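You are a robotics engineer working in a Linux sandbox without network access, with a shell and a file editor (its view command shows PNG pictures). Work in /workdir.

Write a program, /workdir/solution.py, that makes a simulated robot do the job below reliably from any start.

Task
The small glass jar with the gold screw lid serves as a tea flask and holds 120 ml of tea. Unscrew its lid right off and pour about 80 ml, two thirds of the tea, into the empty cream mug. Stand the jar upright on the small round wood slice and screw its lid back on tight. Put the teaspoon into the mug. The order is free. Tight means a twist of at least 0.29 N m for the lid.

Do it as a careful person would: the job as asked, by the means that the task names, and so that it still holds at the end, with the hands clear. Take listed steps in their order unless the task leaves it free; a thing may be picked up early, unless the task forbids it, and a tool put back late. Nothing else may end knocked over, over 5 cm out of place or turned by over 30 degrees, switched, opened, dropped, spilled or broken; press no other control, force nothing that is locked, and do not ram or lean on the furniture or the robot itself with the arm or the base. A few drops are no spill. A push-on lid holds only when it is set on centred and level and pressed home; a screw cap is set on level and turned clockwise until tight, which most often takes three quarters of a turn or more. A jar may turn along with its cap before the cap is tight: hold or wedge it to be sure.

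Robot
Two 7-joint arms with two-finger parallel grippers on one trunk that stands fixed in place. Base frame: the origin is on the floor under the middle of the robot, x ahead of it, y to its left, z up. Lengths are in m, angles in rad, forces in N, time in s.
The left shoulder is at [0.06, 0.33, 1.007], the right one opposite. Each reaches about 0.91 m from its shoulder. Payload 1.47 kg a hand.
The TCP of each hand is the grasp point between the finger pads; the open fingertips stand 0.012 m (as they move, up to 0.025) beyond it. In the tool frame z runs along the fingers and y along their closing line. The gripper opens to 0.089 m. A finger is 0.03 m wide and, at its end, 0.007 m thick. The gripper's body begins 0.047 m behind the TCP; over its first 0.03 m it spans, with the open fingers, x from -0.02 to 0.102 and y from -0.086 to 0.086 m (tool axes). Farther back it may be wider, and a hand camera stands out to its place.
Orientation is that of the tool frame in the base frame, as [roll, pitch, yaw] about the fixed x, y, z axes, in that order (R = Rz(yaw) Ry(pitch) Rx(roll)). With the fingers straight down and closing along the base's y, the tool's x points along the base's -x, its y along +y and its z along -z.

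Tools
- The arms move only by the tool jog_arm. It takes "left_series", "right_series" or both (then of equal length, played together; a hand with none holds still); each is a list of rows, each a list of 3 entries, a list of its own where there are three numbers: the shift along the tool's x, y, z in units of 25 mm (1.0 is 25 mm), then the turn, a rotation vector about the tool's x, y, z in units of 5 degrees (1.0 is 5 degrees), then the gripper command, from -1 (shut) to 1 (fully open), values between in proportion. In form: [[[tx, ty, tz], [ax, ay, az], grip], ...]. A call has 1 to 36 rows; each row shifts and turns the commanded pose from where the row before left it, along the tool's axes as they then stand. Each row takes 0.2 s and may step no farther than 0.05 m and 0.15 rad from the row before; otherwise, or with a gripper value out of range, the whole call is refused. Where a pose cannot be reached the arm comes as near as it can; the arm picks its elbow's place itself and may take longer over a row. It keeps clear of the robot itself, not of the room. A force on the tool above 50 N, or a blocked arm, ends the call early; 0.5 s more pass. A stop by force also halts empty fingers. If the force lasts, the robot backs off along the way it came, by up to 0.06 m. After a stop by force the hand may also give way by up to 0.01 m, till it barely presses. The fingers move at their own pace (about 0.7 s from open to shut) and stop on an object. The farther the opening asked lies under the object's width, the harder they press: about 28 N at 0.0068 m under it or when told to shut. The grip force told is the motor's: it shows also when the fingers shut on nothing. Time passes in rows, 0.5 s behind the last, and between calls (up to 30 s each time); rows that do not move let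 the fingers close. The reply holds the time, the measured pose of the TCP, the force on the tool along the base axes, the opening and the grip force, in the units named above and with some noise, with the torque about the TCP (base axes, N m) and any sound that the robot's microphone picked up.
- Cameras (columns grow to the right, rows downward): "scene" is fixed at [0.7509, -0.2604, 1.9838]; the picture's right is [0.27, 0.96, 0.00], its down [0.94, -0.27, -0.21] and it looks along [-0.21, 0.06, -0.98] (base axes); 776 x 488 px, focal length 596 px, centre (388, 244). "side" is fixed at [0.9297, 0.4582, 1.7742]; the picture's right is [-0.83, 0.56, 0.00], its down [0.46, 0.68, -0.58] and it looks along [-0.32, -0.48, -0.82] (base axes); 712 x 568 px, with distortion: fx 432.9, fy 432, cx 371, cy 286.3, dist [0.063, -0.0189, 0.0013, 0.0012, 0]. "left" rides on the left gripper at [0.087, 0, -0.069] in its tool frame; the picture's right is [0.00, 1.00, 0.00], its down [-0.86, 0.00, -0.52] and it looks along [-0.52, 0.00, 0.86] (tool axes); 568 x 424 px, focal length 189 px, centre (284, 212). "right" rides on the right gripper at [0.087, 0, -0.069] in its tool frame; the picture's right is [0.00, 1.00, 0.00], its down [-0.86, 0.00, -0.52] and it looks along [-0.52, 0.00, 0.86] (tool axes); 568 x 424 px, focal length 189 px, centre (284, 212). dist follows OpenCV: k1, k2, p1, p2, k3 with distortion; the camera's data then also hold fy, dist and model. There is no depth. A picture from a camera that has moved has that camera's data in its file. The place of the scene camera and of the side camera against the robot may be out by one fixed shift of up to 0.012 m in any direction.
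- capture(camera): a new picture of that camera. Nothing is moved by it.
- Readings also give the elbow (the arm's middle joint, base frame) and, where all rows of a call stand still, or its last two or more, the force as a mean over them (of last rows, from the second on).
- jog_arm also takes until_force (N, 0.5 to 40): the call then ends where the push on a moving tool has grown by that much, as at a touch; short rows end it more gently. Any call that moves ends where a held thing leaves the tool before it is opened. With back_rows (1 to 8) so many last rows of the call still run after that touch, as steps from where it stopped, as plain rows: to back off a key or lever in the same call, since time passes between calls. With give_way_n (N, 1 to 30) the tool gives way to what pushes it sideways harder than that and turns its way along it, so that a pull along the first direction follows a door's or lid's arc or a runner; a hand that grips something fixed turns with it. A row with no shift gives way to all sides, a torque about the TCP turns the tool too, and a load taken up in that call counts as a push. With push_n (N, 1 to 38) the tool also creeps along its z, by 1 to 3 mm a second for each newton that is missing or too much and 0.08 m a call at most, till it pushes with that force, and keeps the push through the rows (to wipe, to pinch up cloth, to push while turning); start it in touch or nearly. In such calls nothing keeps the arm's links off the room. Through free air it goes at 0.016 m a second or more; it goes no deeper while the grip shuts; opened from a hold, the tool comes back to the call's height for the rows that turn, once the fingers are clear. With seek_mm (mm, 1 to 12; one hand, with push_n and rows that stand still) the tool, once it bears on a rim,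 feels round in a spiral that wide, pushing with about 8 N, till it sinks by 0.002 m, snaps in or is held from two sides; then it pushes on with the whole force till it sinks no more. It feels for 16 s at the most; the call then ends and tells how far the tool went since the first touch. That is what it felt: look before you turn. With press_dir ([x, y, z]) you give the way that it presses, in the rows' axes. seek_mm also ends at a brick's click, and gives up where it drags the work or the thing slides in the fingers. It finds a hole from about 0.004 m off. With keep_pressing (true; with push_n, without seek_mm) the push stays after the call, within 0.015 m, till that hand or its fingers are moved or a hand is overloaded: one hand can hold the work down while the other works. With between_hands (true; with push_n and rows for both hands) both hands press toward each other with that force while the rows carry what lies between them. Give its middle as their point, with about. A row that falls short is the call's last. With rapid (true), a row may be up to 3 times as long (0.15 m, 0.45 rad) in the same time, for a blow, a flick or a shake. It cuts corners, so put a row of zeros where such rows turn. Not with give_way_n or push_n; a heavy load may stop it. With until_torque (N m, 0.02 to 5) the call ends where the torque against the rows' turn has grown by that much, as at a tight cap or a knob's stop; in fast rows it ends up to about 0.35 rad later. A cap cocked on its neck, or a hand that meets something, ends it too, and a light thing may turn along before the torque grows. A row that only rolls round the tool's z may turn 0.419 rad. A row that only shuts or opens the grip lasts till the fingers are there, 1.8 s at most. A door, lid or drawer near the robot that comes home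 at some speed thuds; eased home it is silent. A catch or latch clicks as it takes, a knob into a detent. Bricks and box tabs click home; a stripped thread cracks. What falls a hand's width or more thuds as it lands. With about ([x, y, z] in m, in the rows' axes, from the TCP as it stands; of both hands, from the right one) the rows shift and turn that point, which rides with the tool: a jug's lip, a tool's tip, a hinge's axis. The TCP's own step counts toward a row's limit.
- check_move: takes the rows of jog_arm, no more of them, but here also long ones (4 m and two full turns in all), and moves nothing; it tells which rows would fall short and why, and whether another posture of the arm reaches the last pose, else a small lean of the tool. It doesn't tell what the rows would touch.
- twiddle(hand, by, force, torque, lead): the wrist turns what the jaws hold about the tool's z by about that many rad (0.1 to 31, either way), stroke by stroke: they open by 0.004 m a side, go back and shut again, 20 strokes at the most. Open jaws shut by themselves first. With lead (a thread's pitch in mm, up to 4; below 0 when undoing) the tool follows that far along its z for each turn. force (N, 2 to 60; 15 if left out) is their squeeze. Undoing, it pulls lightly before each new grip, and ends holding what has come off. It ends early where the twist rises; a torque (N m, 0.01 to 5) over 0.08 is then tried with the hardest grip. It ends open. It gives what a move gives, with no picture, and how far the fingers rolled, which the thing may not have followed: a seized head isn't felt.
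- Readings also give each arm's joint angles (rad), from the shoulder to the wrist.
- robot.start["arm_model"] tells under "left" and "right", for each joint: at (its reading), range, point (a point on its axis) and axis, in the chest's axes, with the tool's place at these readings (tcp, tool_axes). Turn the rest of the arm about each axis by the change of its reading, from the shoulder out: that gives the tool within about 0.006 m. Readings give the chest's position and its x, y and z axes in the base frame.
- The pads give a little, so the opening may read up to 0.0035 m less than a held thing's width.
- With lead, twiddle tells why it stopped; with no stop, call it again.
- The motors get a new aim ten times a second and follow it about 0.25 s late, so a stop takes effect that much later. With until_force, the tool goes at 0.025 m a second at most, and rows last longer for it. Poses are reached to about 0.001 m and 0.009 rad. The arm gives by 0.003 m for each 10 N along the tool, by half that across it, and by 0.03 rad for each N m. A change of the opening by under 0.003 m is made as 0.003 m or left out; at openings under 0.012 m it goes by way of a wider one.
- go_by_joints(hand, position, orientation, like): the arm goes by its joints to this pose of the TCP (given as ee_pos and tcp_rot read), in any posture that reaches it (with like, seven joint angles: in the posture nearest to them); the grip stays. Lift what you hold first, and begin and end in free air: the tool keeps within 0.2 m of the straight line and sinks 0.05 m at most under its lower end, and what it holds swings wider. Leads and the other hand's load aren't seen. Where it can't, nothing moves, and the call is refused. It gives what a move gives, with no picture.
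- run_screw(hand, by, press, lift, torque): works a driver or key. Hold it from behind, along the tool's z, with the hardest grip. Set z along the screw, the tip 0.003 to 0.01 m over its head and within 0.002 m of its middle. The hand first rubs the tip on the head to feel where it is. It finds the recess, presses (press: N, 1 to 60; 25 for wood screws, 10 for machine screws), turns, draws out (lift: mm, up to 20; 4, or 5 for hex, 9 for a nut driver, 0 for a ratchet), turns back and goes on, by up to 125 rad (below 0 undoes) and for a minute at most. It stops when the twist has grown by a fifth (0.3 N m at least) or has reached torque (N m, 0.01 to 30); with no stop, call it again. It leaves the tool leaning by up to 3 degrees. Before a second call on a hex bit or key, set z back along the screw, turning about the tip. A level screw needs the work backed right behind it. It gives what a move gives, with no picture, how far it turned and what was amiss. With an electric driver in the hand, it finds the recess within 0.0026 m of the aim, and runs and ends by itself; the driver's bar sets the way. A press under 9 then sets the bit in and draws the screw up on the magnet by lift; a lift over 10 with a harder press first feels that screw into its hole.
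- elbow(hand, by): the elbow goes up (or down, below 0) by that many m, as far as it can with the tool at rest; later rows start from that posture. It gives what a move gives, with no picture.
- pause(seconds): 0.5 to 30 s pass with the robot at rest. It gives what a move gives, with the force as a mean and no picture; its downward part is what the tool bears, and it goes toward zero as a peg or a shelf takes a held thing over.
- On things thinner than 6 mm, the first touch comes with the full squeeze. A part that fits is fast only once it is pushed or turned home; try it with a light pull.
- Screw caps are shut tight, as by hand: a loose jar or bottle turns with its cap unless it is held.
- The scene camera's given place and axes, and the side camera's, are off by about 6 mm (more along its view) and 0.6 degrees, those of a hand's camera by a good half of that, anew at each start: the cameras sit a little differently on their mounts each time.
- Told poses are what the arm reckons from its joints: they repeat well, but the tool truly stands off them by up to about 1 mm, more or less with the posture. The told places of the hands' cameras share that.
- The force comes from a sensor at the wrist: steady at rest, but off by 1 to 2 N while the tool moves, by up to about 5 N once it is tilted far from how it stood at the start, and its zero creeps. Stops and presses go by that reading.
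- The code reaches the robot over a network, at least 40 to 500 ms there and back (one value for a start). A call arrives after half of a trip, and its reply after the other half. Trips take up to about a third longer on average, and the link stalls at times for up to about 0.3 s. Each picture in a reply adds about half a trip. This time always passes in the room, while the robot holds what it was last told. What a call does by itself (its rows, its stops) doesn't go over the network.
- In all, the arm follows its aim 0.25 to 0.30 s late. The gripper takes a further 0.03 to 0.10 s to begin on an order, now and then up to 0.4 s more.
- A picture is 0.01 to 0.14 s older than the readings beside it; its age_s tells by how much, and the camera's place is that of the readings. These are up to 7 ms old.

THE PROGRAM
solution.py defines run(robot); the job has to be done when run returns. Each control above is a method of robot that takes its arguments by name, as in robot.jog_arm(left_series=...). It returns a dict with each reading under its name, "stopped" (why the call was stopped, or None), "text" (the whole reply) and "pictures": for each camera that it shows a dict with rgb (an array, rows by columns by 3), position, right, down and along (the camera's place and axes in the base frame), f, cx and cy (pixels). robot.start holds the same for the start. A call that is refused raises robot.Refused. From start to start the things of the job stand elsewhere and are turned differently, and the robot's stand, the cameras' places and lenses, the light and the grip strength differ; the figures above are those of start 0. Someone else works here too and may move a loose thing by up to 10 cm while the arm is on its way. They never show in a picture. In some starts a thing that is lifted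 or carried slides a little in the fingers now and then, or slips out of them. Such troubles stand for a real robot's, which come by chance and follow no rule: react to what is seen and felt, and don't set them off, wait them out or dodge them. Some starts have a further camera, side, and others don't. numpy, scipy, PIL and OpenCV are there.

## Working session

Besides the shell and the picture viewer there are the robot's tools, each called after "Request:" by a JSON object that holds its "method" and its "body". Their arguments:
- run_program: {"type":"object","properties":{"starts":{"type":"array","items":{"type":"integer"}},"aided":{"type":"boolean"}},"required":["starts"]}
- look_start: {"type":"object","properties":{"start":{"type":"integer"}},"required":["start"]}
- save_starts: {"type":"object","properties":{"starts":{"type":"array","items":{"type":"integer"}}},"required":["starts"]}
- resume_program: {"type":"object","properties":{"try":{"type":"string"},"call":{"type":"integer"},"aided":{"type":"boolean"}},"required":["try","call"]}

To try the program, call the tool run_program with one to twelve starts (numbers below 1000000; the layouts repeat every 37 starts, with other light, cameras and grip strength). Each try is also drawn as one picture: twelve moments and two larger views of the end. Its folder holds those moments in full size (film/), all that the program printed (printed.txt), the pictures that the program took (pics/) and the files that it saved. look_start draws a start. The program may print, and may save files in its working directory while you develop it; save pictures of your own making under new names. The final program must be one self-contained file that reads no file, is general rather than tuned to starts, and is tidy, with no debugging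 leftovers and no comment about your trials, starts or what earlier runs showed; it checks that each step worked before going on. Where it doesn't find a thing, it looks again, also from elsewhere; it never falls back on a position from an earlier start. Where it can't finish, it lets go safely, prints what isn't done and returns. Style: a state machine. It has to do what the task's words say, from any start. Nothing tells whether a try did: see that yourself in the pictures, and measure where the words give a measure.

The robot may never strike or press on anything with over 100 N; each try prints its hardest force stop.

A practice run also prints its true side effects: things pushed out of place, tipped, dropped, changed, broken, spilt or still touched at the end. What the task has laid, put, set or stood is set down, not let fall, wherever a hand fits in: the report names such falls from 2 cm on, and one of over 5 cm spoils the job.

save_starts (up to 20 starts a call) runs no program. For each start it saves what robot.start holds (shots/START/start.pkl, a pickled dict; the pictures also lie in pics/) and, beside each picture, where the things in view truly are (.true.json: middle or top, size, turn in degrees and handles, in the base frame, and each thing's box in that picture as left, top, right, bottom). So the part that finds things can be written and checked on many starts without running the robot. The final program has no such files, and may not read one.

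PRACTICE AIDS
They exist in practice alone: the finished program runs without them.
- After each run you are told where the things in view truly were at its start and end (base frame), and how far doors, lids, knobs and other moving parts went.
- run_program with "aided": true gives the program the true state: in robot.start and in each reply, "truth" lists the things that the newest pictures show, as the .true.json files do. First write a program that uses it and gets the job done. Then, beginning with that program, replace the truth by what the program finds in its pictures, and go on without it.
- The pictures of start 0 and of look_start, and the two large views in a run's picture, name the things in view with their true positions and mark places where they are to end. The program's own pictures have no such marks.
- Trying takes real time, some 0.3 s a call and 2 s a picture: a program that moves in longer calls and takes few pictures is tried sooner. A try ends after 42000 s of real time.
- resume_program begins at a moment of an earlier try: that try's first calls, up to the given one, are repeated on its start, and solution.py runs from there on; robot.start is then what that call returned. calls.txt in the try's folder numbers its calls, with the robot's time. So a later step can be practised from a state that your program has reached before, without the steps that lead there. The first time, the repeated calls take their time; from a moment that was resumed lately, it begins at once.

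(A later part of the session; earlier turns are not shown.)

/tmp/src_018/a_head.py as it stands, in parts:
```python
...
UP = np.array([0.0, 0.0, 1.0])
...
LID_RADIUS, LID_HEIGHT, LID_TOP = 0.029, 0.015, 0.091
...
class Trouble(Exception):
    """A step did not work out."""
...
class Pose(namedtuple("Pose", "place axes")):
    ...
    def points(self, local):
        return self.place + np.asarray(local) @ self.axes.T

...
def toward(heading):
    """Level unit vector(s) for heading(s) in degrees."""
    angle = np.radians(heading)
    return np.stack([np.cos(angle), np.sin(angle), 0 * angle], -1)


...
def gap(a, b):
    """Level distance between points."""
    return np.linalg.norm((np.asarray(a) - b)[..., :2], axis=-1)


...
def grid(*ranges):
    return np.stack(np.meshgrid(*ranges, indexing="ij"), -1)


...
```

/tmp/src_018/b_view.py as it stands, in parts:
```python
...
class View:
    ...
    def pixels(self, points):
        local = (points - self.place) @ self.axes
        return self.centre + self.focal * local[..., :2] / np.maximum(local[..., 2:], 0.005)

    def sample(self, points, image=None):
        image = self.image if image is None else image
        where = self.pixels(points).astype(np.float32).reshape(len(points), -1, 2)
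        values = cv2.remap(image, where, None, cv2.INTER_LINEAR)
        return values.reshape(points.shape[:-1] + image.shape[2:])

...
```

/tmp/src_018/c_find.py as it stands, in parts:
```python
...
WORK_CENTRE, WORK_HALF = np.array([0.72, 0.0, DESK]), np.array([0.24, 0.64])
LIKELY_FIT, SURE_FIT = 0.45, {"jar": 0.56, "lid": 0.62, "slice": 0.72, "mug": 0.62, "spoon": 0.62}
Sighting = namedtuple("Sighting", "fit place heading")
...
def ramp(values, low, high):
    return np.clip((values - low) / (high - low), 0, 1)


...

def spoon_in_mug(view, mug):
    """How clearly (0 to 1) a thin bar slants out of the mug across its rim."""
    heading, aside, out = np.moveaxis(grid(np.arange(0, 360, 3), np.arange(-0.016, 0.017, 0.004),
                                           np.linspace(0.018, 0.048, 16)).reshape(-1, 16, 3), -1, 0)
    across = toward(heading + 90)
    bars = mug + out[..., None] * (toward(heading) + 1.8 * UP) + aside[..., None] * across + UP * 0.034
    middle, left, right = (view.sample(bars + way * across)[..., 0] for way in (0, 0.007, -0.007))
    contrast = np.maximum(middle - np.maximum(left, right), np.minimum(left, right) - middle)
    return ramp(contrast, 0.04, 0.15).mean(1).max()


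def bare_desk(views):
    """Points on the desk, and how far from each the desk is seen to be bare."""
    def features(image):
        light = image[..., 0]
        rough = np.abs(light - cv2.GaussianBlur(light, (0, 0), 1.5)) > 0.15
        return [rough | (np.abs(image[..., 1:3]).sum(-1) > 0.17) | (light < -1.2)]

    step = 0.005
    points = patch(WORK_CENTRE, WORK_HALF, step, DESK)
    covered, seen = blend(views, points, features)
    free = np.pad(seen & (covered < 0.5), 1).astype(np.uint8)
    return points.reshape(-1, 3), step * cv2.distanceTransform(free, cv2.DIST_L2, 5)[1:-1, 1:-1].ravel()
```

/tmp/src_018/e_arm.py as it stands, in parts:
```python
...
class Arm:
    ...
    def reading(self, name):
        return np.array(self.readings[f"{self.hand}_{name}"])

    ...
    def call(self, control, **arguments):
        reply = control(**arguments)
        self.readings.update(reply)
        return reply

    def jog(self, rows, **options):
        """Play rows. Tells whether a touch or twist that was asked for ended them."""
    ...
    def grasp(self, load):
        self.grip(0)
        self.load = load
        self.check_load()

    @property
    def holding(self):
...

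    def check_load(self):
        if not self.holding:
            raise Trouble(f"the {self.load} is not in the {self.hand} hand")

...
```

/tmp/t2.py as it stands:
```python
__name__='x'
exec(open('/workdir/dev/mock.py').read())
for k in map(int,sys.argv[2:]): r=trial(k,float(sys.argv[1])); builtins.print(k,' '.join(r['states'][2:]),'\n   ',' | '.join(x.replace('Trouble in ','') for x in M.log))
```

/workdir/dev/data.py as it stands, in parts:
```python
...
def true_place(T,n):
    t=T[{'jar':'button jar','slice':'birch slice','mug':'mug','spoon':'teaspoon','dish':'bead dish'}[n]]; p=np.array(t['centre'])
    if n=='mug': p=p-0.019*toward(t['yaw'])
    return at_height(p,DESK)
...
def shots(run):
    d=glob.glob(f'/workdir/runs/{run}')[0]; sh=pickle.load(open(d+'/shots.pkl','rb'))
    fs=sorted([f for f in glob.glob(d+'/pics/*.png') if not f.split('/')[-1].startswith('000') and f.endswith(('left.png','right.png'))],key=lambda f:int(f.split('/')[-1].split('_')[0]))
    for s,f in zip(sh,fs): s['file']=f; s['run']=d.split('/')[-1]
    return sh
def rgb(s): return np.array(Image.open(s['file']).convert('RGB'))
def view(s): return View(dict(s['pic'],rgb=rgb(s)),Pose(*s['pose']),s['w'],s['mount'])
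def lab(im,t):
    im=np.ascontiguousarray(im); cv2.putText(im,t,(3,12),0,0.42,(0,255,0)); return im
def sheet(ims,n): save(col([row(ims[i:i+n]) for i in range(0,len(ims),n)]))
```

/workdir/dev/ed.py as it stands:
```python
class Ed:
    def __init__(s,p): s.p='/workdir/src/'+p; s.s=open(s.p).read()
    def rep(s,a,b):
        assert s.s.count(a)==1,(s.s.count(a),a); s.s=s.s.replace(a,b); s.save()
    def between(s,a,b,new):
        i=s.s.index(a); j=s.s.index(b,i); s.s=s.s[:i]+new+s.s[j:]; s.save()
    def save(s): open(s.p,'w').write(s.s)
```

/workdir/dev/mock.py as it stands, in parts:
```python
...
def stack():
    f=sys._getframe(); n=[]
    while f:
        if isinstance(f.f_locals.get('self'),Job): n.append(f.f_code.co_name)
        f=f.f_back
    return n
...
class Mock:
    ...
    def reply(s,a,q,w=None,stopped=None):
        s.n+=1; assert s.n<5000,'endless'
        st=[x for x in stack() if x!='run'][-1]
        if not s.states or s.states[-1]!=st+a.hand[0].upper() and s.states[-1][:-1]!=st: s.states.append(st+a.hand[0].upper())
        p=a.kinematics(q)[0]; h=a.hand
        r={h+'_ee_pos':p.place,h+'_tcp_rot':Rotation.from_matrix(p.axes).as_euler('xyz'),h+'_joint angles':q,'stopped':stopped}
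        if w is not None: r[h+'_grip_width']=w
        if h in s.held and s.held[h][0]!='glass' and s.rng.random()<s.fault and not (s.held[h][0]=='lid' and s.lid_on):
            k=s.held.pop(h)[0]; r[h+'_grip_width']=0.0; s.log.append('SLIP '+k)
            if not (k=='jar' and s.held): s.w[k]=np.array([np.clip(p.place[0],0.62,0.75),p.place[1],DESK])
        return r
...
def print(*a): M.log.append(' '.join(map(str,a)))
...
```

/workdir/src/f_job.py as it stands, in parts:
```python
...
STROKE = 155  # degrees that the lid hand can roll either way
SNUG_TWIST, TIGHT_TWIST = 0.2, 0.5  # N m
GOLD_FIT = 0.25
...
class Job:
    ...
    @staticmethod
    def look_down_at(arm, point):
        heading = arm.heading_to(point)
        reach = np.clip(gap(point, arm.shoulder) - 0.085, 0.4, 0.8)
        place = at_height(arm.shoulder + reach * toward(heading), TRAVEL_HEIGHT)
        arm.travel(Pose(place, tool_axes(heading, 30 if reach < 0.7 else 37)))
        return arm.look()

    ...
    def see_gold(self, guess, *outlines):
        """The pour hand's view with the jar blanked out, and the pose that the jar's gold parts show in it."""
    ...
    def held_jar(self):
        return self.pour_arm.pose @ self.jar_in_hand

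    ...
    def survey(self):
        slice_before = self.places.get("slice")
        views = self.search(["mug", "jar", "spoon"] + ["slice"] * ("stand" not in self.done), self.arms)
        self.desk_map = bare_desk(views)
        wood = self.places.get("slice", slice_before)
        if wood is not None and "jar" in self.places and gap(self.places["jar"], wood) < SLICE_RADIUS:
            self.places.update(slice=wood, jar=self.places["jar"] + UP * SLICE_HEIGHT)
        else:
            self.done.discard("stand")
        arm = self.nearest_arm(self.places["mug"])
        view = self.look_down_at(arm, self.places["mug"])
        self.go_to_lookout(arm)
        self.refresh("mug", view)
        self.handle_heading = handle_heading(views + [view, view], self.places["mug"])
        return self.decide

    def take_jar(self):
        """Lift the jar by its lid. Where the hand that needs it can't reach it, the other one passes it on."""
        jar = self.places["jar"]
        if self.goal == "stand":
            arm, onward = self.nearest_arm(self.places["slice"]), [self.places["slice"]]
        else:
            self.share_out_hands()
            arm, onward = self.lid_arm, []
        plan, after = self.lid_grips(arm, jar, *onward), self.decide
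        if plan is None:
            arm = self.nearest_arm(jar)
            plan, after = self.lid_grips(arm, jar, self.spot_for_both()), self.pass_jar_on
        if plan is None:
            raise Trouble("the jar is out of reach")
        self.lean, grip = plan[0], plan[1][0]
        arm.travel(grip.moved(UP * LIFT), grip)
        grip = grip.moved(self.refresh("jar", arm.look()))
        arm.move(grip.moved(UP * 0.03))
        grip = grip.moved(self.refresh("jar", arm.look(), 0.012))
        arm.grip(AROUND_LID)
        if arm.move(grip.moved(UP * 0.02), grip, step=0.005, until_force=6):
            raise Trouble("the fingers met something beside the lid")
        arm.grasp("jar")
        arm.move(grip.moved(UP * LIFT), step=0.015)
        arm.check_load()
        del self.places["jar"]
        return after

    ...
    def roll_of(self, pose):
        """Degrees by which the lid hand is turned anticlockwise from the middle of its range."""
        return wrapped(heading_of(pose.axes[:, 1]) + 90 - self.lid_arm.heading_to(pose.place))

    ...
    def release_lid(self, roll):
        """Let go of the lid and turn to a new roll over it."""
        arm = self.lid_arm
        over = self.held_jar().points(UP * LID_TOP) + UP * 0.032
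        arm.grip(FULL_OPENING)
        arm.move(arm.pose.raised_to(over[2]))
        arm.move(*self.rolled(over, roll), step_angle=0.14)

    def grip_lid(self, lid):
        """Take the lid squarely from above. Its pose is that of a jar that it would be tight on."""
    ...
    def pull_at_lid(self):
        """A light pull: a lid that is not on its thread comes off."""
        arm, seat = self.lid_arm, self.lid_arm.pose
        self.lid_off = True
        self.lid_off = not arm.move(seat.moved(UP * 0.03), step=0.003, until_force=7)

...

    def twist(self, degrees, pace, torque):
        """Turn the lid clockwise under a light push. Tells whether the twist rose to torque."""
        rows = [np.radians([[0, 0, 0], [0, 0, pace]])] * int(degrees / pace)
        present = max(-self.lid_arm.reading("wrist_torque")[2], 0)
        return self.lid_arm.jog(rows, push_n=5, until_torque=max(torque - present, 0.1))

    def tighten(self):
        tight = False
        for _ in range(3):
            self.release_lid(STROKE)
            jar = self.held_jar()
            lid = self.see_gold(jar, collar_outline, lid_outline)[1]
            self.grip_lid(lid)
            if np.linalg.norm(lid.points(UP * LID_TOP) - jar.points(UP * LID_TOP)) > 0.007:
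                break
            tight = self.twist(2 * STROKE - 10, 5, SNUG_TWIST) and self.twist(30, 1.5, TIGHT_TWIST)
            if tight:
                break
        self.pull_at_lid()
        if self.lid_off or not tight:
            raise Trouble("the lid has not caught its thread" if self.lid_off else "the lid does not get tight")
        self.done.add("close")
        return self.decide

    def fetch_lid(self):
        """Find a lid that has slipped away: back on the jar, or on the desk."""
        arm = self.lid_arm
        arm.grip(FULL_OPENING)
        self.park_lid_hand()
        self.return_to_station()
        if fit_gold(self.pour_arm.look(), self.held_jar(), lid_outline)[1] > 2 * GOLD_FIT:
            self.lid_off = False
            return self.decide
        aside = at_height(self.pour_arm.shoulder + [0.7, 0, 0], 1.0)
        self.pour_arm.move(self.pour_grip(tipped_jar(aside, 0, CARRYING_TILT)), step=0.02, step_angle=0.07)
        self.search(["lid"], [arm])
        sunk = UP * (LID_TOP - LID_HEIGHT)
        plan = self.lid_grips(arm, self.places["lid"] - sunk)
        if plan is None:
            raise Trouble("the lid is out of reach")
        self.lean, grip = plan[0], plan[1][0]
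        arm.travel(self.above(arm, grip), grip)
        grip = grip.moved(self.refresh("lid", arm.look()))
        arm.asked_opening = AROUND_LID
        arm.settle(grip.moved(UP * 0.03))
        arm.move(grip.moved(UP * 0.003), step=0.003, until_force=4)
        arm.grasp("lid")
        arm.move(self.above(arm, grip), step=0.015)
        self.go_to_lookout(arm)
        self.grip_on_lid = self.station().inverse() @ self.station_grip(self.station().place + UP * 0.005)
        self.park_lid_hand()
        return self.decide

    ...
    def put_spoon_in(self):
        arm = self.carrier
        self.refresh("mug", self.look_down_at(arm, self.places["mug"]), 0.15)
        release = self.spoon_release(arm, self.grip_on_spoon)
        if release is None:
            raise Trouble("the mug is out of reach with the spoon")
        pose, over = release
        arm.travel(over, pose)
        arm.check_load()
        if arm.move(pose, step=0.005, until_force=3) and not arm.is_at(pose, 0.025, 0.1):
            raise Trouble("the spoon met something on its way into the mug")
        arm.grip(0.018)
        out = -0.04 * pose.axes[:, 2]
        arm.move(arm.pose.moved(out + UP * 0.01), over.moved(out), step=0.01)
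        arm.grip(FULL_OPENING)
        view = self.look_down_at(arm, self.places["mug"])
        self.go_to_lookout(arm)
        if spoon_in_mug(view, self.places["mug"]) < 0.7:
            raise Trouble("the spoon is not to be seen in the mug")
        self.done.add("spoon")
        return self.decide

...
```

```bash
cd /workdir; grep -h spoon_in_mug runs/018*/log.txt | tr '\n' ' '; echo; for r in 0 41 53; do echo == $r; grep -E 'tighten|gold' runs/018_start$r/log.txt | grep -v LOOK | sed -E 's/ q \[[^]]*\]//; s/STOP stopped in (row [0-9]+).*/\1/' | cut -c1-210; done | head -75
```

```text
   SIGHT spoon_in_mug 0.88    SIGHT spoon_in_mug 0.78    SIGHT spoon_in_mug 0.92    SIGHT spoon_in_mug 0.71    SIGHT spoon_in_mug 0.96    SIGHT spoon_in_mug 0.88    SIGHT spoon_in_mug 0.76 
== 0
   SIGHT gold hand_over 2 fit 0.45 d [3.0, 1.8, 2.1] [-1.2, -0.3] err [2.2, -1.9, 1.1]
   SIGHT gold unscrew 2 fit 0.54 d [0.3, -0.3, -2.9] [0.7, 0.3] err [-0.2, 0.2, -0.5]
   SIGHT gold unscrew 1 fit 0.70 d [-0.2, 0.2, 1.0] [-0.2, -0.1] err [0.3, -0.1, 0.9]
   SIGHT gold approach_mug 1 fit 0.74 d [0.1, -0.1, -0.3] [1.3, 0.1] err [-0.7, -0.1, 0.6]
   SIGHT gold pour 1 fit 0.67 d [0.1, 0.1, 0.1] [-0.1, 0.0] err [-0.4, 0.4, 0.8]
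   SIGHT gold pour 1 fit 0.77 d [-0.1, -0.1, -0.1] [-0.2, -0.1] err [-0.9, 0.2, 0.8]
   SIGHT gold set_lid_on 1 fit 0.66 d [-3.3, -0.4, -0.4] [-5.5, 0.3] err [0.0, 0.4, 2.1]
66 [544] 117.6 tighten jog r 1  [0.6807, -0.1801, 1.0278] [-3.135, 0.005, 2.943] F [0.1, 0.1, -0.1] T [-0.03, 0.0, 0.0] w 0.0888 0.0 
67 [545] 118.6 tighten jog r 1  [0.6812, -0.1805, 1.0519] [-3.138, 0.002, 2.941] F [-0.1, 0.0, 0.1] T [-0.01, 0.01, 0.01] w 0.0888 0.0 
68 [548] 119.9 tighten jog r 3  [0.6793, -0.1789, 1.051] [-3.138, 0.002, 2.943] F [-0.1, 0.1, -0.3] T [-0.02, -0.03, 0.0] w 0.0888 0.1 
   SIGHT gold tighten 2 fit 0.52 d [0.2, 0.1, -0.5] [-1.4, -0.2] err [0.7, -0.6, 1.0]
70 [552] 121.6 tighten jog r 3  [0.6796, -0.1783, 1.0259] [-3.136, 0.023, 2.946] F [-0.4, 0.2, 0.0] T [-0.03, -0.05, 0.0] w 0.0888 0.0 
71 [555] 123.4 tighten jog r 1  [0.68, -0.1798, 1.0261] [-3.133, 0.022, 2.944] F [-0.9, -1.4, 0.5] T [-0.03, -0.01, 0.0] w 0.0571 27.5 
72 [573] 132.0 tighten jog r 36 {'push_n': 5, 'until_torque': np.float64(0.2)} [0.6797, -0.1785, 1.023] [-3.136, -0.019, -0.19] F [-2.1, -1.7, 4.3] T [0.27, 0.07, 0.06] w 0.0571 27.9 
73 [582] 135.9 tighten jog r 24 {'push_n': 5, 'until_torque': np.float64(0.2)} [0.6795, -0.1795, 1.0219] [-3.117, -0.007, -1.504] F [-0.5, -0.3, 1.5] T [-0.07, -0.04, -0.33] w 0.0571 27.3 row 17
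74 [585] 137.1 tighten jog r 20 {'push_n': 5, 'until_torque': np.float64(0.16999999999999998)} [0.6789, -0.1795, 1.02] [-3.117, -0.005, -1.531] F [0.0, 0.0, 1.4] T [-0.04, 0.04, -0.23] w 0.0571 28.1 row 3
75 [588] 139.0 tighten jog r 11 {'until_force': 7} [0.6797, -0.1794, 1.0279] [-3.114, -0.009, -1.533] F [0.3, 0.0, -1.8] T [-0.02, -0.02, -0.04] w 0.0571 27.2 row 6
   SIGHT gold take_back 2 fit 0.56 d [-0.2, 0.1, -2.8] [-1.0, -0.4] err [0.8, -0.1, -0.3]
   SIGHT gold take_back 2 fit 0.45 d [3.2, 0.1, 2.2] [-2.1, 0.1] err [3.6, -2.9, 1.2]
== 41
   SIGHT gold hand_over 2 fit 0.44 d [2.2, -0.4, 2.1] [-2.5, -0.6] err [1.9, -1.4, 1.1]
   SIGHT gold unscrew 2 fit 0.61 d [1.1, -0.7, -2.8] [-0.1, -0.4] err [-0.3, 0.0, -1.3]
   SIGHT gold unscrew 1 fit 0.72 d [-1.3, 0.1, 1.0] [-0.2, 0.1] err [-1.0, 0.4, -0.4]
   SIGHT gold approach_mug 1 fit 0.72 d [-0.3, -0.1, 0.3] [0.4, 0.1] err [-0.9, 0.6, 1.2]
   SIGHT gold pour 1 fit 0.62 d [-0.1, 0.1, -0.3] [1.1, -0.3] err [-1.4, 1.3, 2.1]
   SIGHT gold pour 1 fit 0.66 d [-0.1, -0.0, 0.2] [-0.6, 0.4] err [-1.1, 0.3, 1.4]
   SIGHT gold set_lid_on 1 fit 0.79 d [0.5, 0.0, -0.6] [-0.8, -0.3] err [-1.2, 1.4, 0.4]
68 [697] 144.3 tighten jog r 1  [0.6806, -0.1809, 1.0291] [3.138, -0.002, 2.944] F [0.2, -0.4, -0.3] T [0.06, 0.02, -0.02] w 0.0888 0.1 
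69 [699] 145.6 tighten jog r 1  [0.6807, -0.1805, 1.0513] [3.138, 0.0, 2.944] F [0.4, -0.1, 0.5] T [0.01, 0.06, -0.01] w 0.0888 0.1 
70 [701] 147.1 tighten jog r 3  [0.6805, -0.1797, 1.0505] [3.138, -0.002, 2.944] F [0.3, -0.4, -0.1] T [0.05, 0.03, -0.03] w 0.0888 0.0 
   SIGHT gold tighten 2 fit 0.53 d [-0.4, -0.0, 1.4] [-2.8, 0.3] err [-0.9, 0.6, 1.2]
72 [706] 149.4 tighten jog r 3  [0.6777, -0.1789, 1.0273] [-3.114, 0.045, 2.941] F [0.1, -0.3, -0.1] T [0.04, 0.0, -0.02] w 0.0888 0.1 
73 [707] 150.5 tighten jog r 1  [0.6795, -0.1782, 1.0289] [-3.115, 0.047, 2.941] F [0.2, -0.4, -0.1] T [0.06, 0.03, -0.02] w 0.0888 0.0 
74 [711] 152.6 tighten jog r 1  [0.6792, -0.1785, 1.0288] [-3.117, 0.052, 2.946] F [-0.1, -0.6, 0.4] T [0.03, 0.03, -0.01] w 0.0568 28.1 
75 [733] 162.3 tighten jog r 36 {'push_n': 5, 'until_torque': np.float64(0.19)} [0.6789, -0.1776, 1.0258] [3.128, -0.047, -0.194] F [-2.6, 0.1, 3.9] T [0.19, 0.09, 0.04] w 0.0564 28.0 
76 [743] 166.3 tighten jog r 24 {'push_n': 5, 'until_torque': np.float64(0.19)} [0.6797, -0.1786, 1.0256] [-3.098, -0.026, -1.441] F [0.0, -0.3, 1.8] T [0.0, 0.05, -0.25] w 0.0564 27.7 row 16
77 [746] 167.9 tighten jog r 20 {'push_n': 5, 'until_torque': np.float64(0.25)} [0.6797, -0.1781, 1.0235] [-3.096, -0.024, -1.476] F [0.6, 0.4, 1.0] T [-0.02, -0.02, -0.16] w 0.0564 28.1 row 4
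78 [751] 170.0 tighten jog r 11 {'until_force': 7} [0.6806, -0.1781, 1.0305] [-3.094, -0.026, -1.478] F [0.7, 0.3, -1.7] T [-0.03, -0.01, -0.19] w 0.0564 27.4 row 6
   SIGHT gold take_back 2 fit 0.61 d [-1.4, 0.1, -0.6] [-3.5, 0.1] err [-0.0, 0.5, -0.7]
   SIGHT gold take_back 2 fit 0.42 d [1.1, -0.3, 1.1] [-2.8, -0.1] err [2.1, -1.0, 1.2]
== 53
   SIGHT gold hand_over 2 fit 0.41 d [2.7, -1.2, 1.9] [-3.6, -0.4] err [3.3, -2.9, 2.0]
   SIGHT gold unscrew 2 fit 0.50 d [1.3, -0.9, -3.4] [-0.1, -0.2] err [0.2, -1.1, -0.6]
   SIGHT gold unscrew 1 fit 0.67 d [-0.9, 0.1, 1.0] [-0.7, -0.1] err [0.0, 0.2, -0.0]
   SIGHT gold approach_mug 1 fit 0.64 d [0.1, -0.0, -0.3] [1.4, -0.1] err [-0.0, 0.3, 0.2]
   SIGHT gold pour 1 fit 0.62 d [-0.2, 0.2, -0.1] [0.5, 0.2] err [-0.6, 0.8, 0.5]
   SIGHT gold pour 1 fit 0.64 d [0.2, -0.1, 0.2] [-1.1, -0.0] err [0.4, -0.6, 0.1]
   SIGHT gold set_lid_on 1 fit 0.69 d [-0.0, -0.1, -0.0] [-0.5, -0.0] err [-0.3, 0.2, 0.6]
67 [640] 127.6 tighten jog r 1  [0.6805, -0.1801, 1.0294] [3.136, -0.01, 2.944] F [-0.3, -0.3, 0.0] T [0.04, -0.04, 0.01] w 0.0884 0.1 
68 [642] 128.5 tighten jog r 1  [0.6808, -0.1805, 1.0503] [3.138, -0.01, 2.944] F [-0.3, -0.3, 0.1] T [0.05, -0.05, -0.02] w 0.0884 0.0 
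69 [644] 129.8 tighten jog r 3  [0.6803, -0.1812, 1.0511] [3.138, 0.0, 2.944] F [-0.2, 0.0, -0.1] T [0.01, -0.02, 0.01] w 0.0887 0.1 
   SIGHT gold tighten 2 fit 0.43 d [0.2, 0.1, 0.8] [-3.1, -0.0] err [1.9, -1.3, 1.1]
71 [648] 131.8 tighten jog r 3  [0.6798, -0.1811, 1.0271] [-3.115, 0.043, 2.937] F [-0.1, 0.0, 0.0] T [0.0, 0.02, 0.01] w 0.0884 0.0 
72 [649] 132.7 tighten jog r 1  [0.6798, -0.1799, 1.0269] [-3.124, 0.044, 2.946] F [-0.2, -0.1, -0.2] T [0.02, -0.03, 0.01] w 0.0884 0.1 
73 [652] 134.6 tighten jog r 1  [0.6799, -0.1795, 1.0271] [-3.126, 0.044, 2.946] F [-0.1, 0.4, 0.2] T [0.06, -0.05, 0.01] w 0.0575 27.6 
74 [672] 144.5 tighten jog r 36 {'push_n': 5, 'until_torque': 0.2} [0.6791, -0.1783, 1.0242] [3.127, -0.041, -0.196] F [-1.5, 2.1, 3.6] T [0.12, 0.05, 0.05] w 0.0575 27.3 
75 [681] 148.3 tighten jog r 24 {'push_n': 5, 'until_torque': 0.2} [0.6794, -0.179, 1.0232] [-3.109, -0.028, -1.442] F [0.0, 0.8, 1.5] T [0.01, -0.01, -0.28] w 0.0575 27.2 row 16
76 [683] 149.6 tighten jog r 20 {'push_n': 5, 'until_torque': np.float64(0.21999999999999997)} [0.6794, -0.1787, 1.021] [-3.108, -0.027, -1.469] F [0.6, 0.7, 1.0] T [0.02, -0.03, -0.11] w 0.0575 27.3 row 3
77 [687] 151.6 tighten jog r 11 {'until_force': 7} [0.6801, -0.1788, 1.03] [-3.105, -0.032, -1.471] F [0.0, 0.4, -2.2] T [-0.01, 0.02, -0.1] w 0.0575 27.5 row 7
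   SIGHT gold take_back 2 fit 0.57 d [-1.7, -0.2, -0.8] [-3.4, -0.2] err [0.9, -0.5, -0.9]
   SIGHT gold take_back 2 fit 0.43 d [2.7, -0.1, 2.1] [-1.4, -0.0] err [2.7, -2.3, 2.1]
```

```bash
cd /workdir; ls runs | tr '\n' ' ' | cut -c1-700; echo; grep -l until_torque runs/00*/solution.py | tr '\n' ' '; for d in runs/00[4-8]*; do echo "== $d"; cat $d/log.txt $d/printed.txt 2>/dev/null | grep -i -E 'tight|screw|torq' | head -24 | cut -c1-230; done | head -70
```

```text
003_start0 004_start1 004_start2 004_start3 004_start4 004_start5 004_start6 004_start7 004_start9 005_start2 006_start2 007_start2 008_start2 009_start0 009_start10 009_start11 009_start12 009_start16 009_start22 009_start26 009_start3 009_start31 009_start8 010_start0 011_start0 011_start10 012_start10 012_start13 012_start14 012_start15 012_start17 012_start18 012_start19 012_start20 012_start21 012_start23 012_start24 012_start47 013_start38 013_start40 013_start41 013_start48 013_start51 013_start53 013_start63 013_start69 014_start51 015_start51 016_start51 017_start51 018_start0 018_start38 018_start40 018_start41 018_start48 018_start53 018_start63 018_start69 

runs/006_start2/solution.py runs/007_start2/solution.py runs/008_start2/solution.py == runs/004_start1
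== runs/004_start2
== runs/004_start3
== runs/004_start4
== runs/004_start5
== runs/004_start6
== runs/004_start7
== runs/004_start9
== runs/005_start2
== runs/006_start2
screw 0 t 125.9 right [0.6402, -0.1494, 1.0376] [3.14, 0.003, 2.483] F [-1.0, -0.3, 5.2] T [0.07, -0.02, 0.04] w 0.0571 28.6 q [0.03, 0.51, 0.41, 1.189, -0.199, 1.478, -2.075]
screw 1 t 127.5 right [0.6403, -0.1498, 1.0379] [3.136, 0.0, 2.049] F [-0.8, -0.3, 4.6] T [0.0, 0.01, 0.05] w 0.0571 28.1 q [0.068, 0.499, 0.344, 1.194, -0.162, 1.47, -1.66]
screw 2 t 129.2 right [0.64, -0.1501, 1.0373] [3.135, -0.002, 1.615] F [-0.6, 0.2, 4.4] T [0.0, 0.0, 0.05] w 0.0571 27.7 q [0.112, 0.489, 0.279, 1.203, -0.131, 1.463, -1.241]
screw 3 t 130.8 right [0.6405, -0.15, 1.0378] [3.14, -0.003, 1.171] F [-1.7, -0.1, 4.4] T [-0.04, -0.28, 0.06] w 0.0571 27.5 q [0.155, 0.489, 0.213, 1.19, -0.099, 1.468, -0.817]
screw 4 t 132.5 right [0.6398, -0.1501, 1.0373] [3.138, -0.002, 0.74] F [-0.9, 0.1, 4.5] T [0.03, -0.08, 0.05] w 0.0571 27.9 q [0.201, 0.482, 0.15, 1.199, -0.072, 1.463, -0.4]
screw 5 t 134.1 right [0.6401, -0.1499, 1.0371] [3.138, -0.004, 0.304] F [-1.3, 0.2, 4.9] T [0.02, -0.06, 0.04] w 0.0571 27.5 q [0.244, 0.482, 0.086, 1.196, -0.044, 1.463, 0.021]
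screw 6 t 135.8 right [0.6401, -0.1498, 1.0365] [-3.138, -0.003, -0.138] F [-0.7, -0.2, 4.3] T [-0.21, -0.13, 0.05] w 0.0571 27.7 q [0.284, 0.478, 0.023, 1.203, -0.009, 1.457, 0.443]
screw 7 t 137.5 right [0.64, -0.15, 1.0365] [-3.136, -0.002, -0.569] F [-0.3, -0.2, 4.8] T [-0.01, 0.01, 0.02] w 0.0571 28.5 q [0.326, 0.476, -0.038, 1.203, 0.021, 1.457, 0.86]
screw 8 t 139.1 right [0.6395, -0.1499, 1.036] [-3.138, -0.002, -1.002] F [-0.3, 0.3, 4.8] T [-0.02, 0.04, 0.05] w 0.0571 27.6 q [0.372, 0.478, -0.103, 1.204, 0.045, 1.456, 1.278]
screw 9 t 140.8 right [0.6398, -0.1497, 1.036] [-3.138, 0.0, -1.435] F [0.5, -0.5, 4.4] T [-0.07, 0.01, 0.21] w 0.0571 27.6 q [0.414, 0.483, -0.166, 1.201, 0.077, 1.459, 1.695]
screw 10 t 143.0 right [0.639, -0.15, 1.0356] [-3.138, 0.002, -1.845] F [0.8, -0.1, 1.3] T [0.03, 0.03, 0.05] w 0.0571 28.0 q [0.456, 0.482, -0.223, 1.21, 0.105, 1.457, 2.089]
stopped in row 5 (right hand): the torque grew by the amount asked; the commanded pose is now the measured one
== runs/007_start2
[110] screw t 77.1 right [0.6799, -0.1797, 0.9851] [3.14, 0.0, -0.986] F [-0.2, 0.1, 0.0] T [-0.01, -0.02, 0.0] w 0.0 22.7 q [0.264, 0.614, -0.04, 1.136, 0.021, 1.395, 1.213]
[119] screw t 84.5 right [0.6799, -0.1792, 0.9845] [3.138, 0.002, -2.468] F [0.0, 0.0, 0.1] T [0.02, 0.0, -0.01] w 0.0 23.1 q [0.414, 0.625, -0.281, 1.14, 0.169, 1.398, 2.621]
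== runs/008_start2
[351] screw t 75.2 right [0.6804, -0.1797, 1.0263] [3.142, 0.005, -0.988] F [-1.0, 1.7, 3.7] T [0.06, 0.01, 0.04] w 0.0571 28.2 q [0.271, 0.641, -0.061, 0.972, 0.042, 1.531, 1.206]
[365] screw t 82.3 right [0.6802, -0.1802, 1.0261] [3.138, 0.003, -1.805] F [0.2, 1.0, 1.0] T [-0.02, -0.02, -0.01] w 0.0571 28.1 q [0.34, 0.644, -0.19, 0.977, 0.119, 1.532, 1.988]
[365] stopped in row 21 (right hand): the torque grew by the amount asked; the commanded pose is now the measured one
```

```bash
cd /workdir; cat > dev/evs.py <<'E'
exec(open('/workdir/dev/data.py').read())
def cases():
    for d in sorted(glob.glob('/workdir/runs/01[89]*')+glob.glob('/workdir/runs/0[2-9]*')):
        try: sh=shots(d.split('/')[-1])
        except Exception: continue
        for s in sh:
            T=s['truth']
            if 'mug' not in T or 'teaspoon' not in T or s['w']<0.08: continue
            m=true_place(T,'mug')
            if s['state'] in('survey','put_spoon_in') and abs(s['pose'][0][2]-0.96)<0.005 and gap(s['pose'][0],m)<0.14:
                yield s,m,gap(T['teaspoon']['centre'],m)<0.04
if __name__=='__main__':
    ims=[];I=[];O=[]
    for s,m,inside in cases():
        v=view(s); r=spoon_in_mug(v,m); (I if inside else O).append(r); u=v.pixels(m+UP*0.095).astype(int)
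        if inside or r>0.45: ims.append(lab(cv2.resize(cv2.getRectSubPix(rgb(s),(130,130),(int(u[0]),int(u[1]))),None,fx=1.8,fy=1.8),'%s %.2f'%(s['run'],r)))
    print(np.sort(I),np.sort(O)); sheet(ims[-15:],5)
E
python3 dev/evs.py
```

```text
[0.717 0.773 0.793 0.891 0.891 0.91  0.938] [0.384 0.423 0.437 0.437 0.447 0.448 0.457 0.478 0.478 0.482 0.482 0.499 0.505 0.518 0.539 0.555 0.625]
```

View /tmp/m.png

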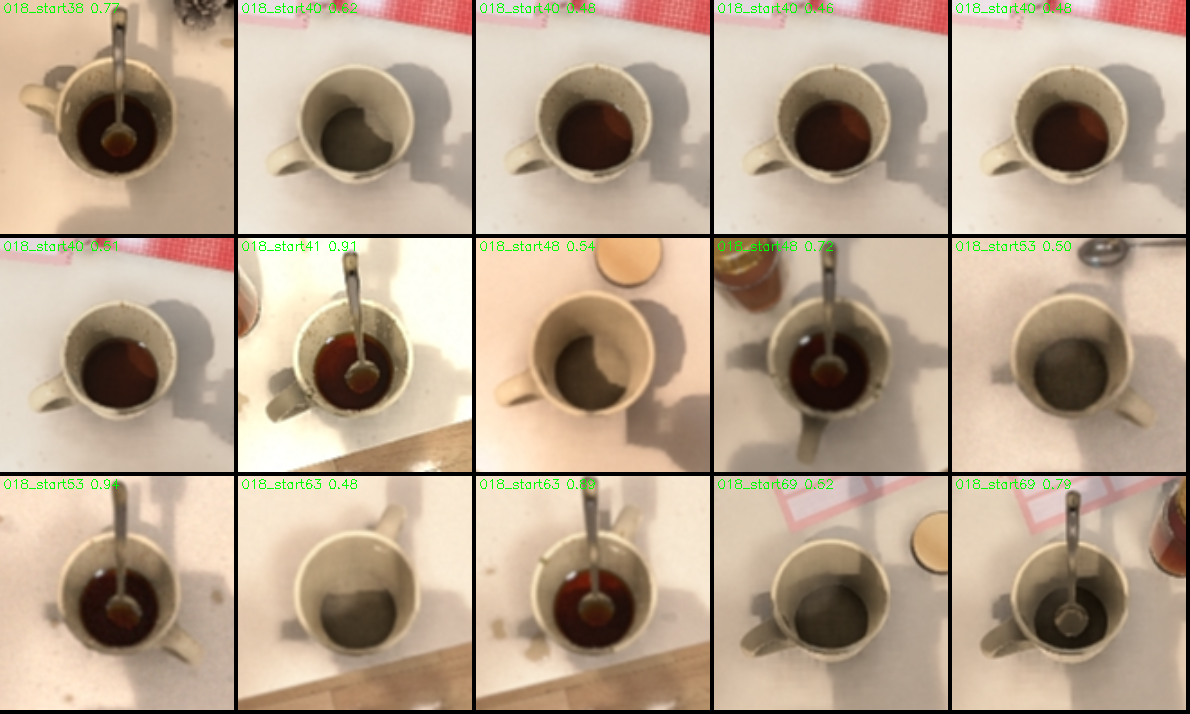

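```bash
cd /workdir; python3 - <<'E'
__name__='x'
exec(open('/workdir/dev/evs.py').read())
C=[(view(s),m,i) for s,m,i in cases()]
def f(view,mug,ways,fl,lo,hi,mode):
    heading, aside, out = np.moveaxis(grid(np.arange(0, 360, 3), np.arange(-0.012, 0.013, 0.004), np.linspace(0.018, 0.048, 16)).reshape(-1, 16, 3), -1, 0)
    across = toward(heading + 90)
    bars = mug + out[..., None] * (toward(heading) + 1.8 * UP) + aside[..., None] * across + UP * 0.034
    P=np.array([view.sample(bars + way * across)[..., 0] for way in (-fl,fl)+ways])
    c=np.maximum(P[2:].max(0)-P[:2].max(0),P[:2].min(0)-P[2:].min(0))
    r=ramp(c,lo,hi)
    return (r.mean(1) if mode==0 else r.reshape(-1,2,8).mean(2).min(1)).max()
for a in [((0,),0.007,0.04,0.15,1),((-0.002,0,0.002),0.007,0.04,0.15,0),((-0.002,0,0.002),0.007,0.08,0.25,0),((-0.002,0,0.002),0.007,0.08,0.25,1),((-0.002,0,0.002),0.0065,0.06,0.2,1)]:
    print(a,np.sort([f(v,m,*a) for v,m,i in C if i]),np.sort([f(v,m,*a) for v,m,i in C if not i])[-5:])
E
```

```text
((0,), 0.007, 0.04, 0.15, 1) [0.438 0.585 0.669 0.783 0.819 0.831 0.875] [0.337 0.359 0.379 0.428 0.62 ]
((-0.002, 0, 0.002), 0.007, 0.04, 0.15, 0) [0.719 0.836 0.901 0.91  0.913 0.941 0.959] [0.519 0.547 0.562 0.627 0.663]
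((-0.002, 0, 0.002), 0.007, 0.08, 0.25, 0) [0.665 0.701 0.741 0.79  0.851 0.905 0.912] [0.34  0.359 0.404 0.476 0.526]
((-0.002, 0, 0.002), 0.007, 0.08, 0.25, 1) [0.369 0.403 0.58  0.71  0.787 0.824 0.825] [0.25  0.25  0.36  0.391 0.48 ]
((-0.002, 0, 0.002), 0.0065, 0.06, 0.2, 1) [0.397 0.54  0.715 0.757 0.79  0.864 0.891] [0.257 0.277 0.365 0.437 0.5  ]
```

```bash
cd /workdir; python3 - <<'E'
__name__='x'
exec(open('/workdir/dev/evs.py').read())
C=[(view(s),m,i) for s,m,i in cases()]
def f(view,mug,ways,fl,lo,hi,a,b,col):
    heading, aside, out = np.moveaxis(grid(np.arange(0, 360, 3), np.arange(-0.012, 0.013, 0.003), np.linspace(a, b, 24)).reshape(-1, 24, 3), -1, 0)
    across = toward(heading + 90)
    bars = mug + out[..., None] * (toward(heading) + 1.8 * UP) + aside[..., None] * across + UP * 0.034
    P=np.array([view.sample(bars + way * across)[..., :3]*[1,col,col] for way in (-fl,fl)+ways])
    c=np.maximum(P[2:].max(0)-P[:2].max(0),P[:2].min(0)-P[2:].min(0)).max(-1)
    return ramp(c,lo,hi).mean(1).max()
for ways in ((0,),(-0.0015,0.0015)):
  for ab in((0.0,0.054),(0.008,0.054),(-0.006,0.052)):
    for col in (0,2):
        a=(ways,0.007,0.08,0.25,*ab,col)
        print(a,np.sort([f(v,m,*a) for v,m,i in C if i])[:4],np.sort([f(v,m,*a) for v,m,i in C if not i])[-3:])
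E
```

```text
((0,), 0.007, 0.08, 0.25, 0.0, 0.054, 0) [0.595 0.624 0.647 0.652] [0.293 0.308 0.355]
((0,), 0.007, 0.08, 0.25, 0.0, 0.054, 2) [0.662 0.663 0.697 0.726] [0.308 0.347 0.355]
((0,), 0.007, 0.08, 0.25, 0.008, 0.054, 0) [0.662 0.677 0.686 0.727] [0.336 0.341 0.425]
((0,), 0.007, 0.08, 0.25, 0.008, 0.054, 2) [0.676 0.705 0.741 0.765] [0.35  0.363 0.425]
((0,), 0.007, 0.08, 0.25, -0.006, 0.052, 0) [0.591 0.624 0.651 0.651] [0.252 0.266 0.294]
((0,), 0.007, 0.08, 0.25, -0.006, 0.052, 2) [0.662 0.676 0.695 0.696] [0.271 0.276 0.299]
((-0.0015, 0.0015), 0.007, 0.08, 0.25, 0.0, 0.054, 0) [0.599 0.663 0.677 0.696] [0.304 0.32  0.39 ]
((-0.0015, 0.0015), 0.007, 0.08, 0.25, 0.0, 0.054, 2) [0.669 0.677 0.716 0.758] [0.342 0.378 0.397]
((-0.0015, 0.0015), 0.007, 0.08, 0.25, 0.008, 0.054, 0) [0.702 0.709 0.739 0.798] [0.379 0.385 0.471]
((-0.0015, 0.0015), 0.007, 0.08, 0.25, 0.008, 0.054, 2) [0.709 0.712 0.795 0.8  ] [0.396 0.442 0.478]
((-0.0015, 0.0015), 0.007, 0.08, 0.25, -0.006, 0.052, 0) [0.65  0.663 0.675 0.678] [0.274 0.3   0.351]
((-0.0015, 0.0015), 0.007, 0.08, 0.25, -0.006, 0.052, 2) [0.69  0.692 0.717 0.727] [0.321 0.33  0.351]
```

```bash
cd /workdir; python3 - <<'E'
exec(open('/workdir/dev/ed.py').read())
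e=Ed('c_find.py')
e.between("def spoon_in_mug","def bare_desk",'''def spoon_in_mug(view, mug):
    """How clearly (0 to 1) a thin bar slants out of the mug across its rim."""
    heading, aside, out = np.moveaxis(grid(np.arange(0, 360, 3), np.arange(-0.012, 0.013, 0.003),
                                           np.linspace(-0.006, 0.052, 24)).reshape(-1, 24, 3), -1, 0)
    across = toward(heading + 90)
    bars = mug + out[..., None] * (toward(heading) + 1.8 * UP) + aside[..., None] * across + UP * 0.034
    middle, left, right = (view.sample(bars + way * across)[..., :3] * [1, 2, 2] for way in (0, 0.007, -0.007))
    contrast = np.maximum(middle - np.maximum(left, right), np.minimum(left, right) - middle).max(-1)
    return ramp(contrast, 0.08, 0.25).mean(1).max()


''')
e.rep("""LIKELY_FIT, SURE_FIT = 0.45, {""","""LIKELY_FIT = 0.45
SURE_FIT = {""")
e=Ed('e_arm.py')
e.rep("""        reply = control(**arguments)
        self.readings.update(reply)
        return reply
""","""        \"\"\"Use a control of the robot, and make sure that what the hand held is still in it.\"\"\"
        held = self.holding
        reply = control(**arguments)
        self.readings.update(reply)
        if held and not self.holding:
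            raise Trouble(f"the {held} has slipped out of the {self.hand} hand")
        return reply
""")
e.rep("""        self.load = load
        self.check_load()
""","""        self.load = load
        if not self.holding:
            raise Trouble(f"the {self.hand} hand has missed the {load}")
""")
e.between("    def check_load","    def look","")
e=Ed('f_job.py')
e.s=e.s.replace("        arm.check_load()\n","")
e.rep("SNUG_TWIST, TIGHT_TWIST = 0.2, 0.5  # N m","SNUG_TWIST, TIGHT_TWIST, FULL_TWIST = 0.15, 0.35, 0.47  # N m")
e.between("    def twist(","    def tighten",'''    def screw_down(self):
        """Turn the lid clockwise till it is snug, then on in small steps. Returns the greatest twist that was felt."""
        arm, clockwise = self.lid_arm, np.radians([[0, 0, 0], [0, 0, 4]])
        at_rest, twists = arm.reading("wrist_torque")[2], [0]
        if arm.jog([clockwise] * 72, push_n=5, until_torque=SNUG_TWIST):
            for _ in np.arange(-STROKE, self.roll_of(arm.pose), 4):
                arm.jog([clockwise])
                twists.append(arm.reading("wrist_torque")[2] - at_rest)
                if twists[-1] > FULL_TWIST:
                    break
        return max(twists)

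''')
e.between("    def tighten(self):","    def fetch_lid",'''    def tighten(self):
        twist = 0
        for _ in range(3):
            self.release_lid(STROKE)
            jar = self.held_jar()
            lid = self.see_gold(jar, collar_outline, lid_outline)[1]
            self.grip_lid(lid)
            if np.linalg.norm(lid.points(UP * LID_TOP) - jar.points(UP * LID_TOP)) > 0.007:
                break
            twist = self.screw_down()
            if twist > TIGHT_TWIST:
                break
        self.pull_at_lid()
        if self.lid_off or twist < TIGHT_TWIST:
            raise Trouble("the lid has not caught its thread" if self.lid_off else "the lid does not get tight")
        print(f"The lid is on with a twist of {twist:.2f} N m.")
        self.done.add("close")
        return self.decide

''')
e.rep("""spoon_in_mug(view, self.places["mug"]) < 0.7:""","""spoon_in_mug(view, self.places["mug"]) < LIKELY_FIT:""")
e.rep("""self.places["mug"])
        return self.decide

    def take_jar""","""self.places["mug"])
        if "spoon" not in self.places and spoon_in_mug(view, self.places["mug"]) > LIKELY_FIT:
            self.done.add("spoon")
        return self.decide

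    def take_jar""")
E
sed -i 's/0.1 if .spoon. in M.w else 0.9/0.1 if "spoon" in M.w else 0.9/' dev/mock.py
python3 - <<'E'
p='/workdir/dev/mock.py'; s=open(p).read()
s=s.replace("        if w is not None: r[h+'_grip_width']=w\n","        if w is not None: r[h+'_grip_width']=w\n        r[h+'_wrist_torque']=[0,0,0.5*('screw_down' in stack())]\n")
open(p,'w').write(s)
E
python3 /tmp/t2.py 0.01 207 223 231 275 276 283 | cut -c1-700; ./build.sh dev/wrap.py dev/after.py
```

```text
207 take_jarR hand_overR unscrewR approach_mugR pourL set_lid_onL fetch_lidR set_lid_onL tightenR take_backL stand_jarR recoverL stand_jarR recoverL stand_jarR take_spoonL put_spoon_inL 
    The mug holds about 80 ml of the jar's 120 ml. | set_lid_on: the jar is not to be seen between the hands | SLIP lid | set_lid_on: the lid has slipped out of the right hand | set_lid_on: blocked (fault) | The lid is on with a twist of 0.50 N m. | stand_jar: the slice is not where it was | stand_jar: the slice is not where it was | The job is done.
223 take_jarR hand_overR unscrewR approach_mugR pourL set_lid_onL fetch_lidR set_lid_onL tightenR take_backL stand_jarR take_spoonL put_spoon_inL 
    unscrew: the jar is not to be seen between the hands | The mug holds about 80 ml of the jar's 120 ml. | set_lid_on: the jar is not to be seen between the hands | SLIP lid | set_lid_on: the lid has slipped out of the right hand | tighten: blocked (fault) | The lid is on with a twist of 0.50 N m. | The job is done.
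231 take_jarR hand_overR unscrewR approach_mugR pourL approach_mugR pourL set_lid_onL fetch_lidR set_lid_onL tightenR take_backL stand_jarR take_spoonL put_spoon_inL 
    pour: the jar is not to be seen between the hands | The mug holds about 80 ml of the jar's 120 ml. | SLIP lid | set_lid_on: the lid has slipped out of the right hand | The lid is on with a twist of 0.50 N m. | The job is done.
275 take_jarR hand_overR unscrewR approach_mugR pourL set_lid_onL tightenR take_backL stand_jarR recoverL surveyL take_jarR stand_jarR take_spoonL lay_spoon_downL surveyL recoverL surveyL recoverL surveyL take_spoonL put_spoon_inL 
    The mug holds about 80 ml of the jar's 120 ml. | The lid is on with a twist of 0.50 N m. | SLIP jar | stand_jar: the jar has slipped out of the right hand | survey: the mug is not where it was | survey: the mug is not where it was | The job is done.
276 take_jarR recoverL surveyL take_jarR hand_overR unscrewR approach_mugR pourL set_lid_onL tightenR take_backL pass_jar_onR recoverL surveyL take_jarL recoverL surveyL take_jarL stand_jarL take_spoonL put_spoon_inL recoverR lay_spoon_downL surveyL take_spoonL put_spoon_inL 
    take_jar: blocked (fault) | The mug holds about 80 ml of the jar's 120 ml. | The lid is on with a twist of 0.50 N m. | SLIP jar | pass_jar_on: the jar has slipped out of the right hand | take_jar: the jar is not where it was | put_spoon_in: the mug is not where it was | The job is done.
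283 take_jarR hand_overR unscrewR approach_mugR pourL set_lid_onL tightenR take_backL stand_jarR take_spoonL put_spoon_inL recoverL surveyL 
    The mug holds about 80 ml of the jar's 120 ml. | tighten: the jar is not to be seen between the hands | The lid is on with a twist of 0.50 N m. | take_back: blocked (fault) | put_spoon_in: blocked (fault) | The job is done.
1418 solution.py
```

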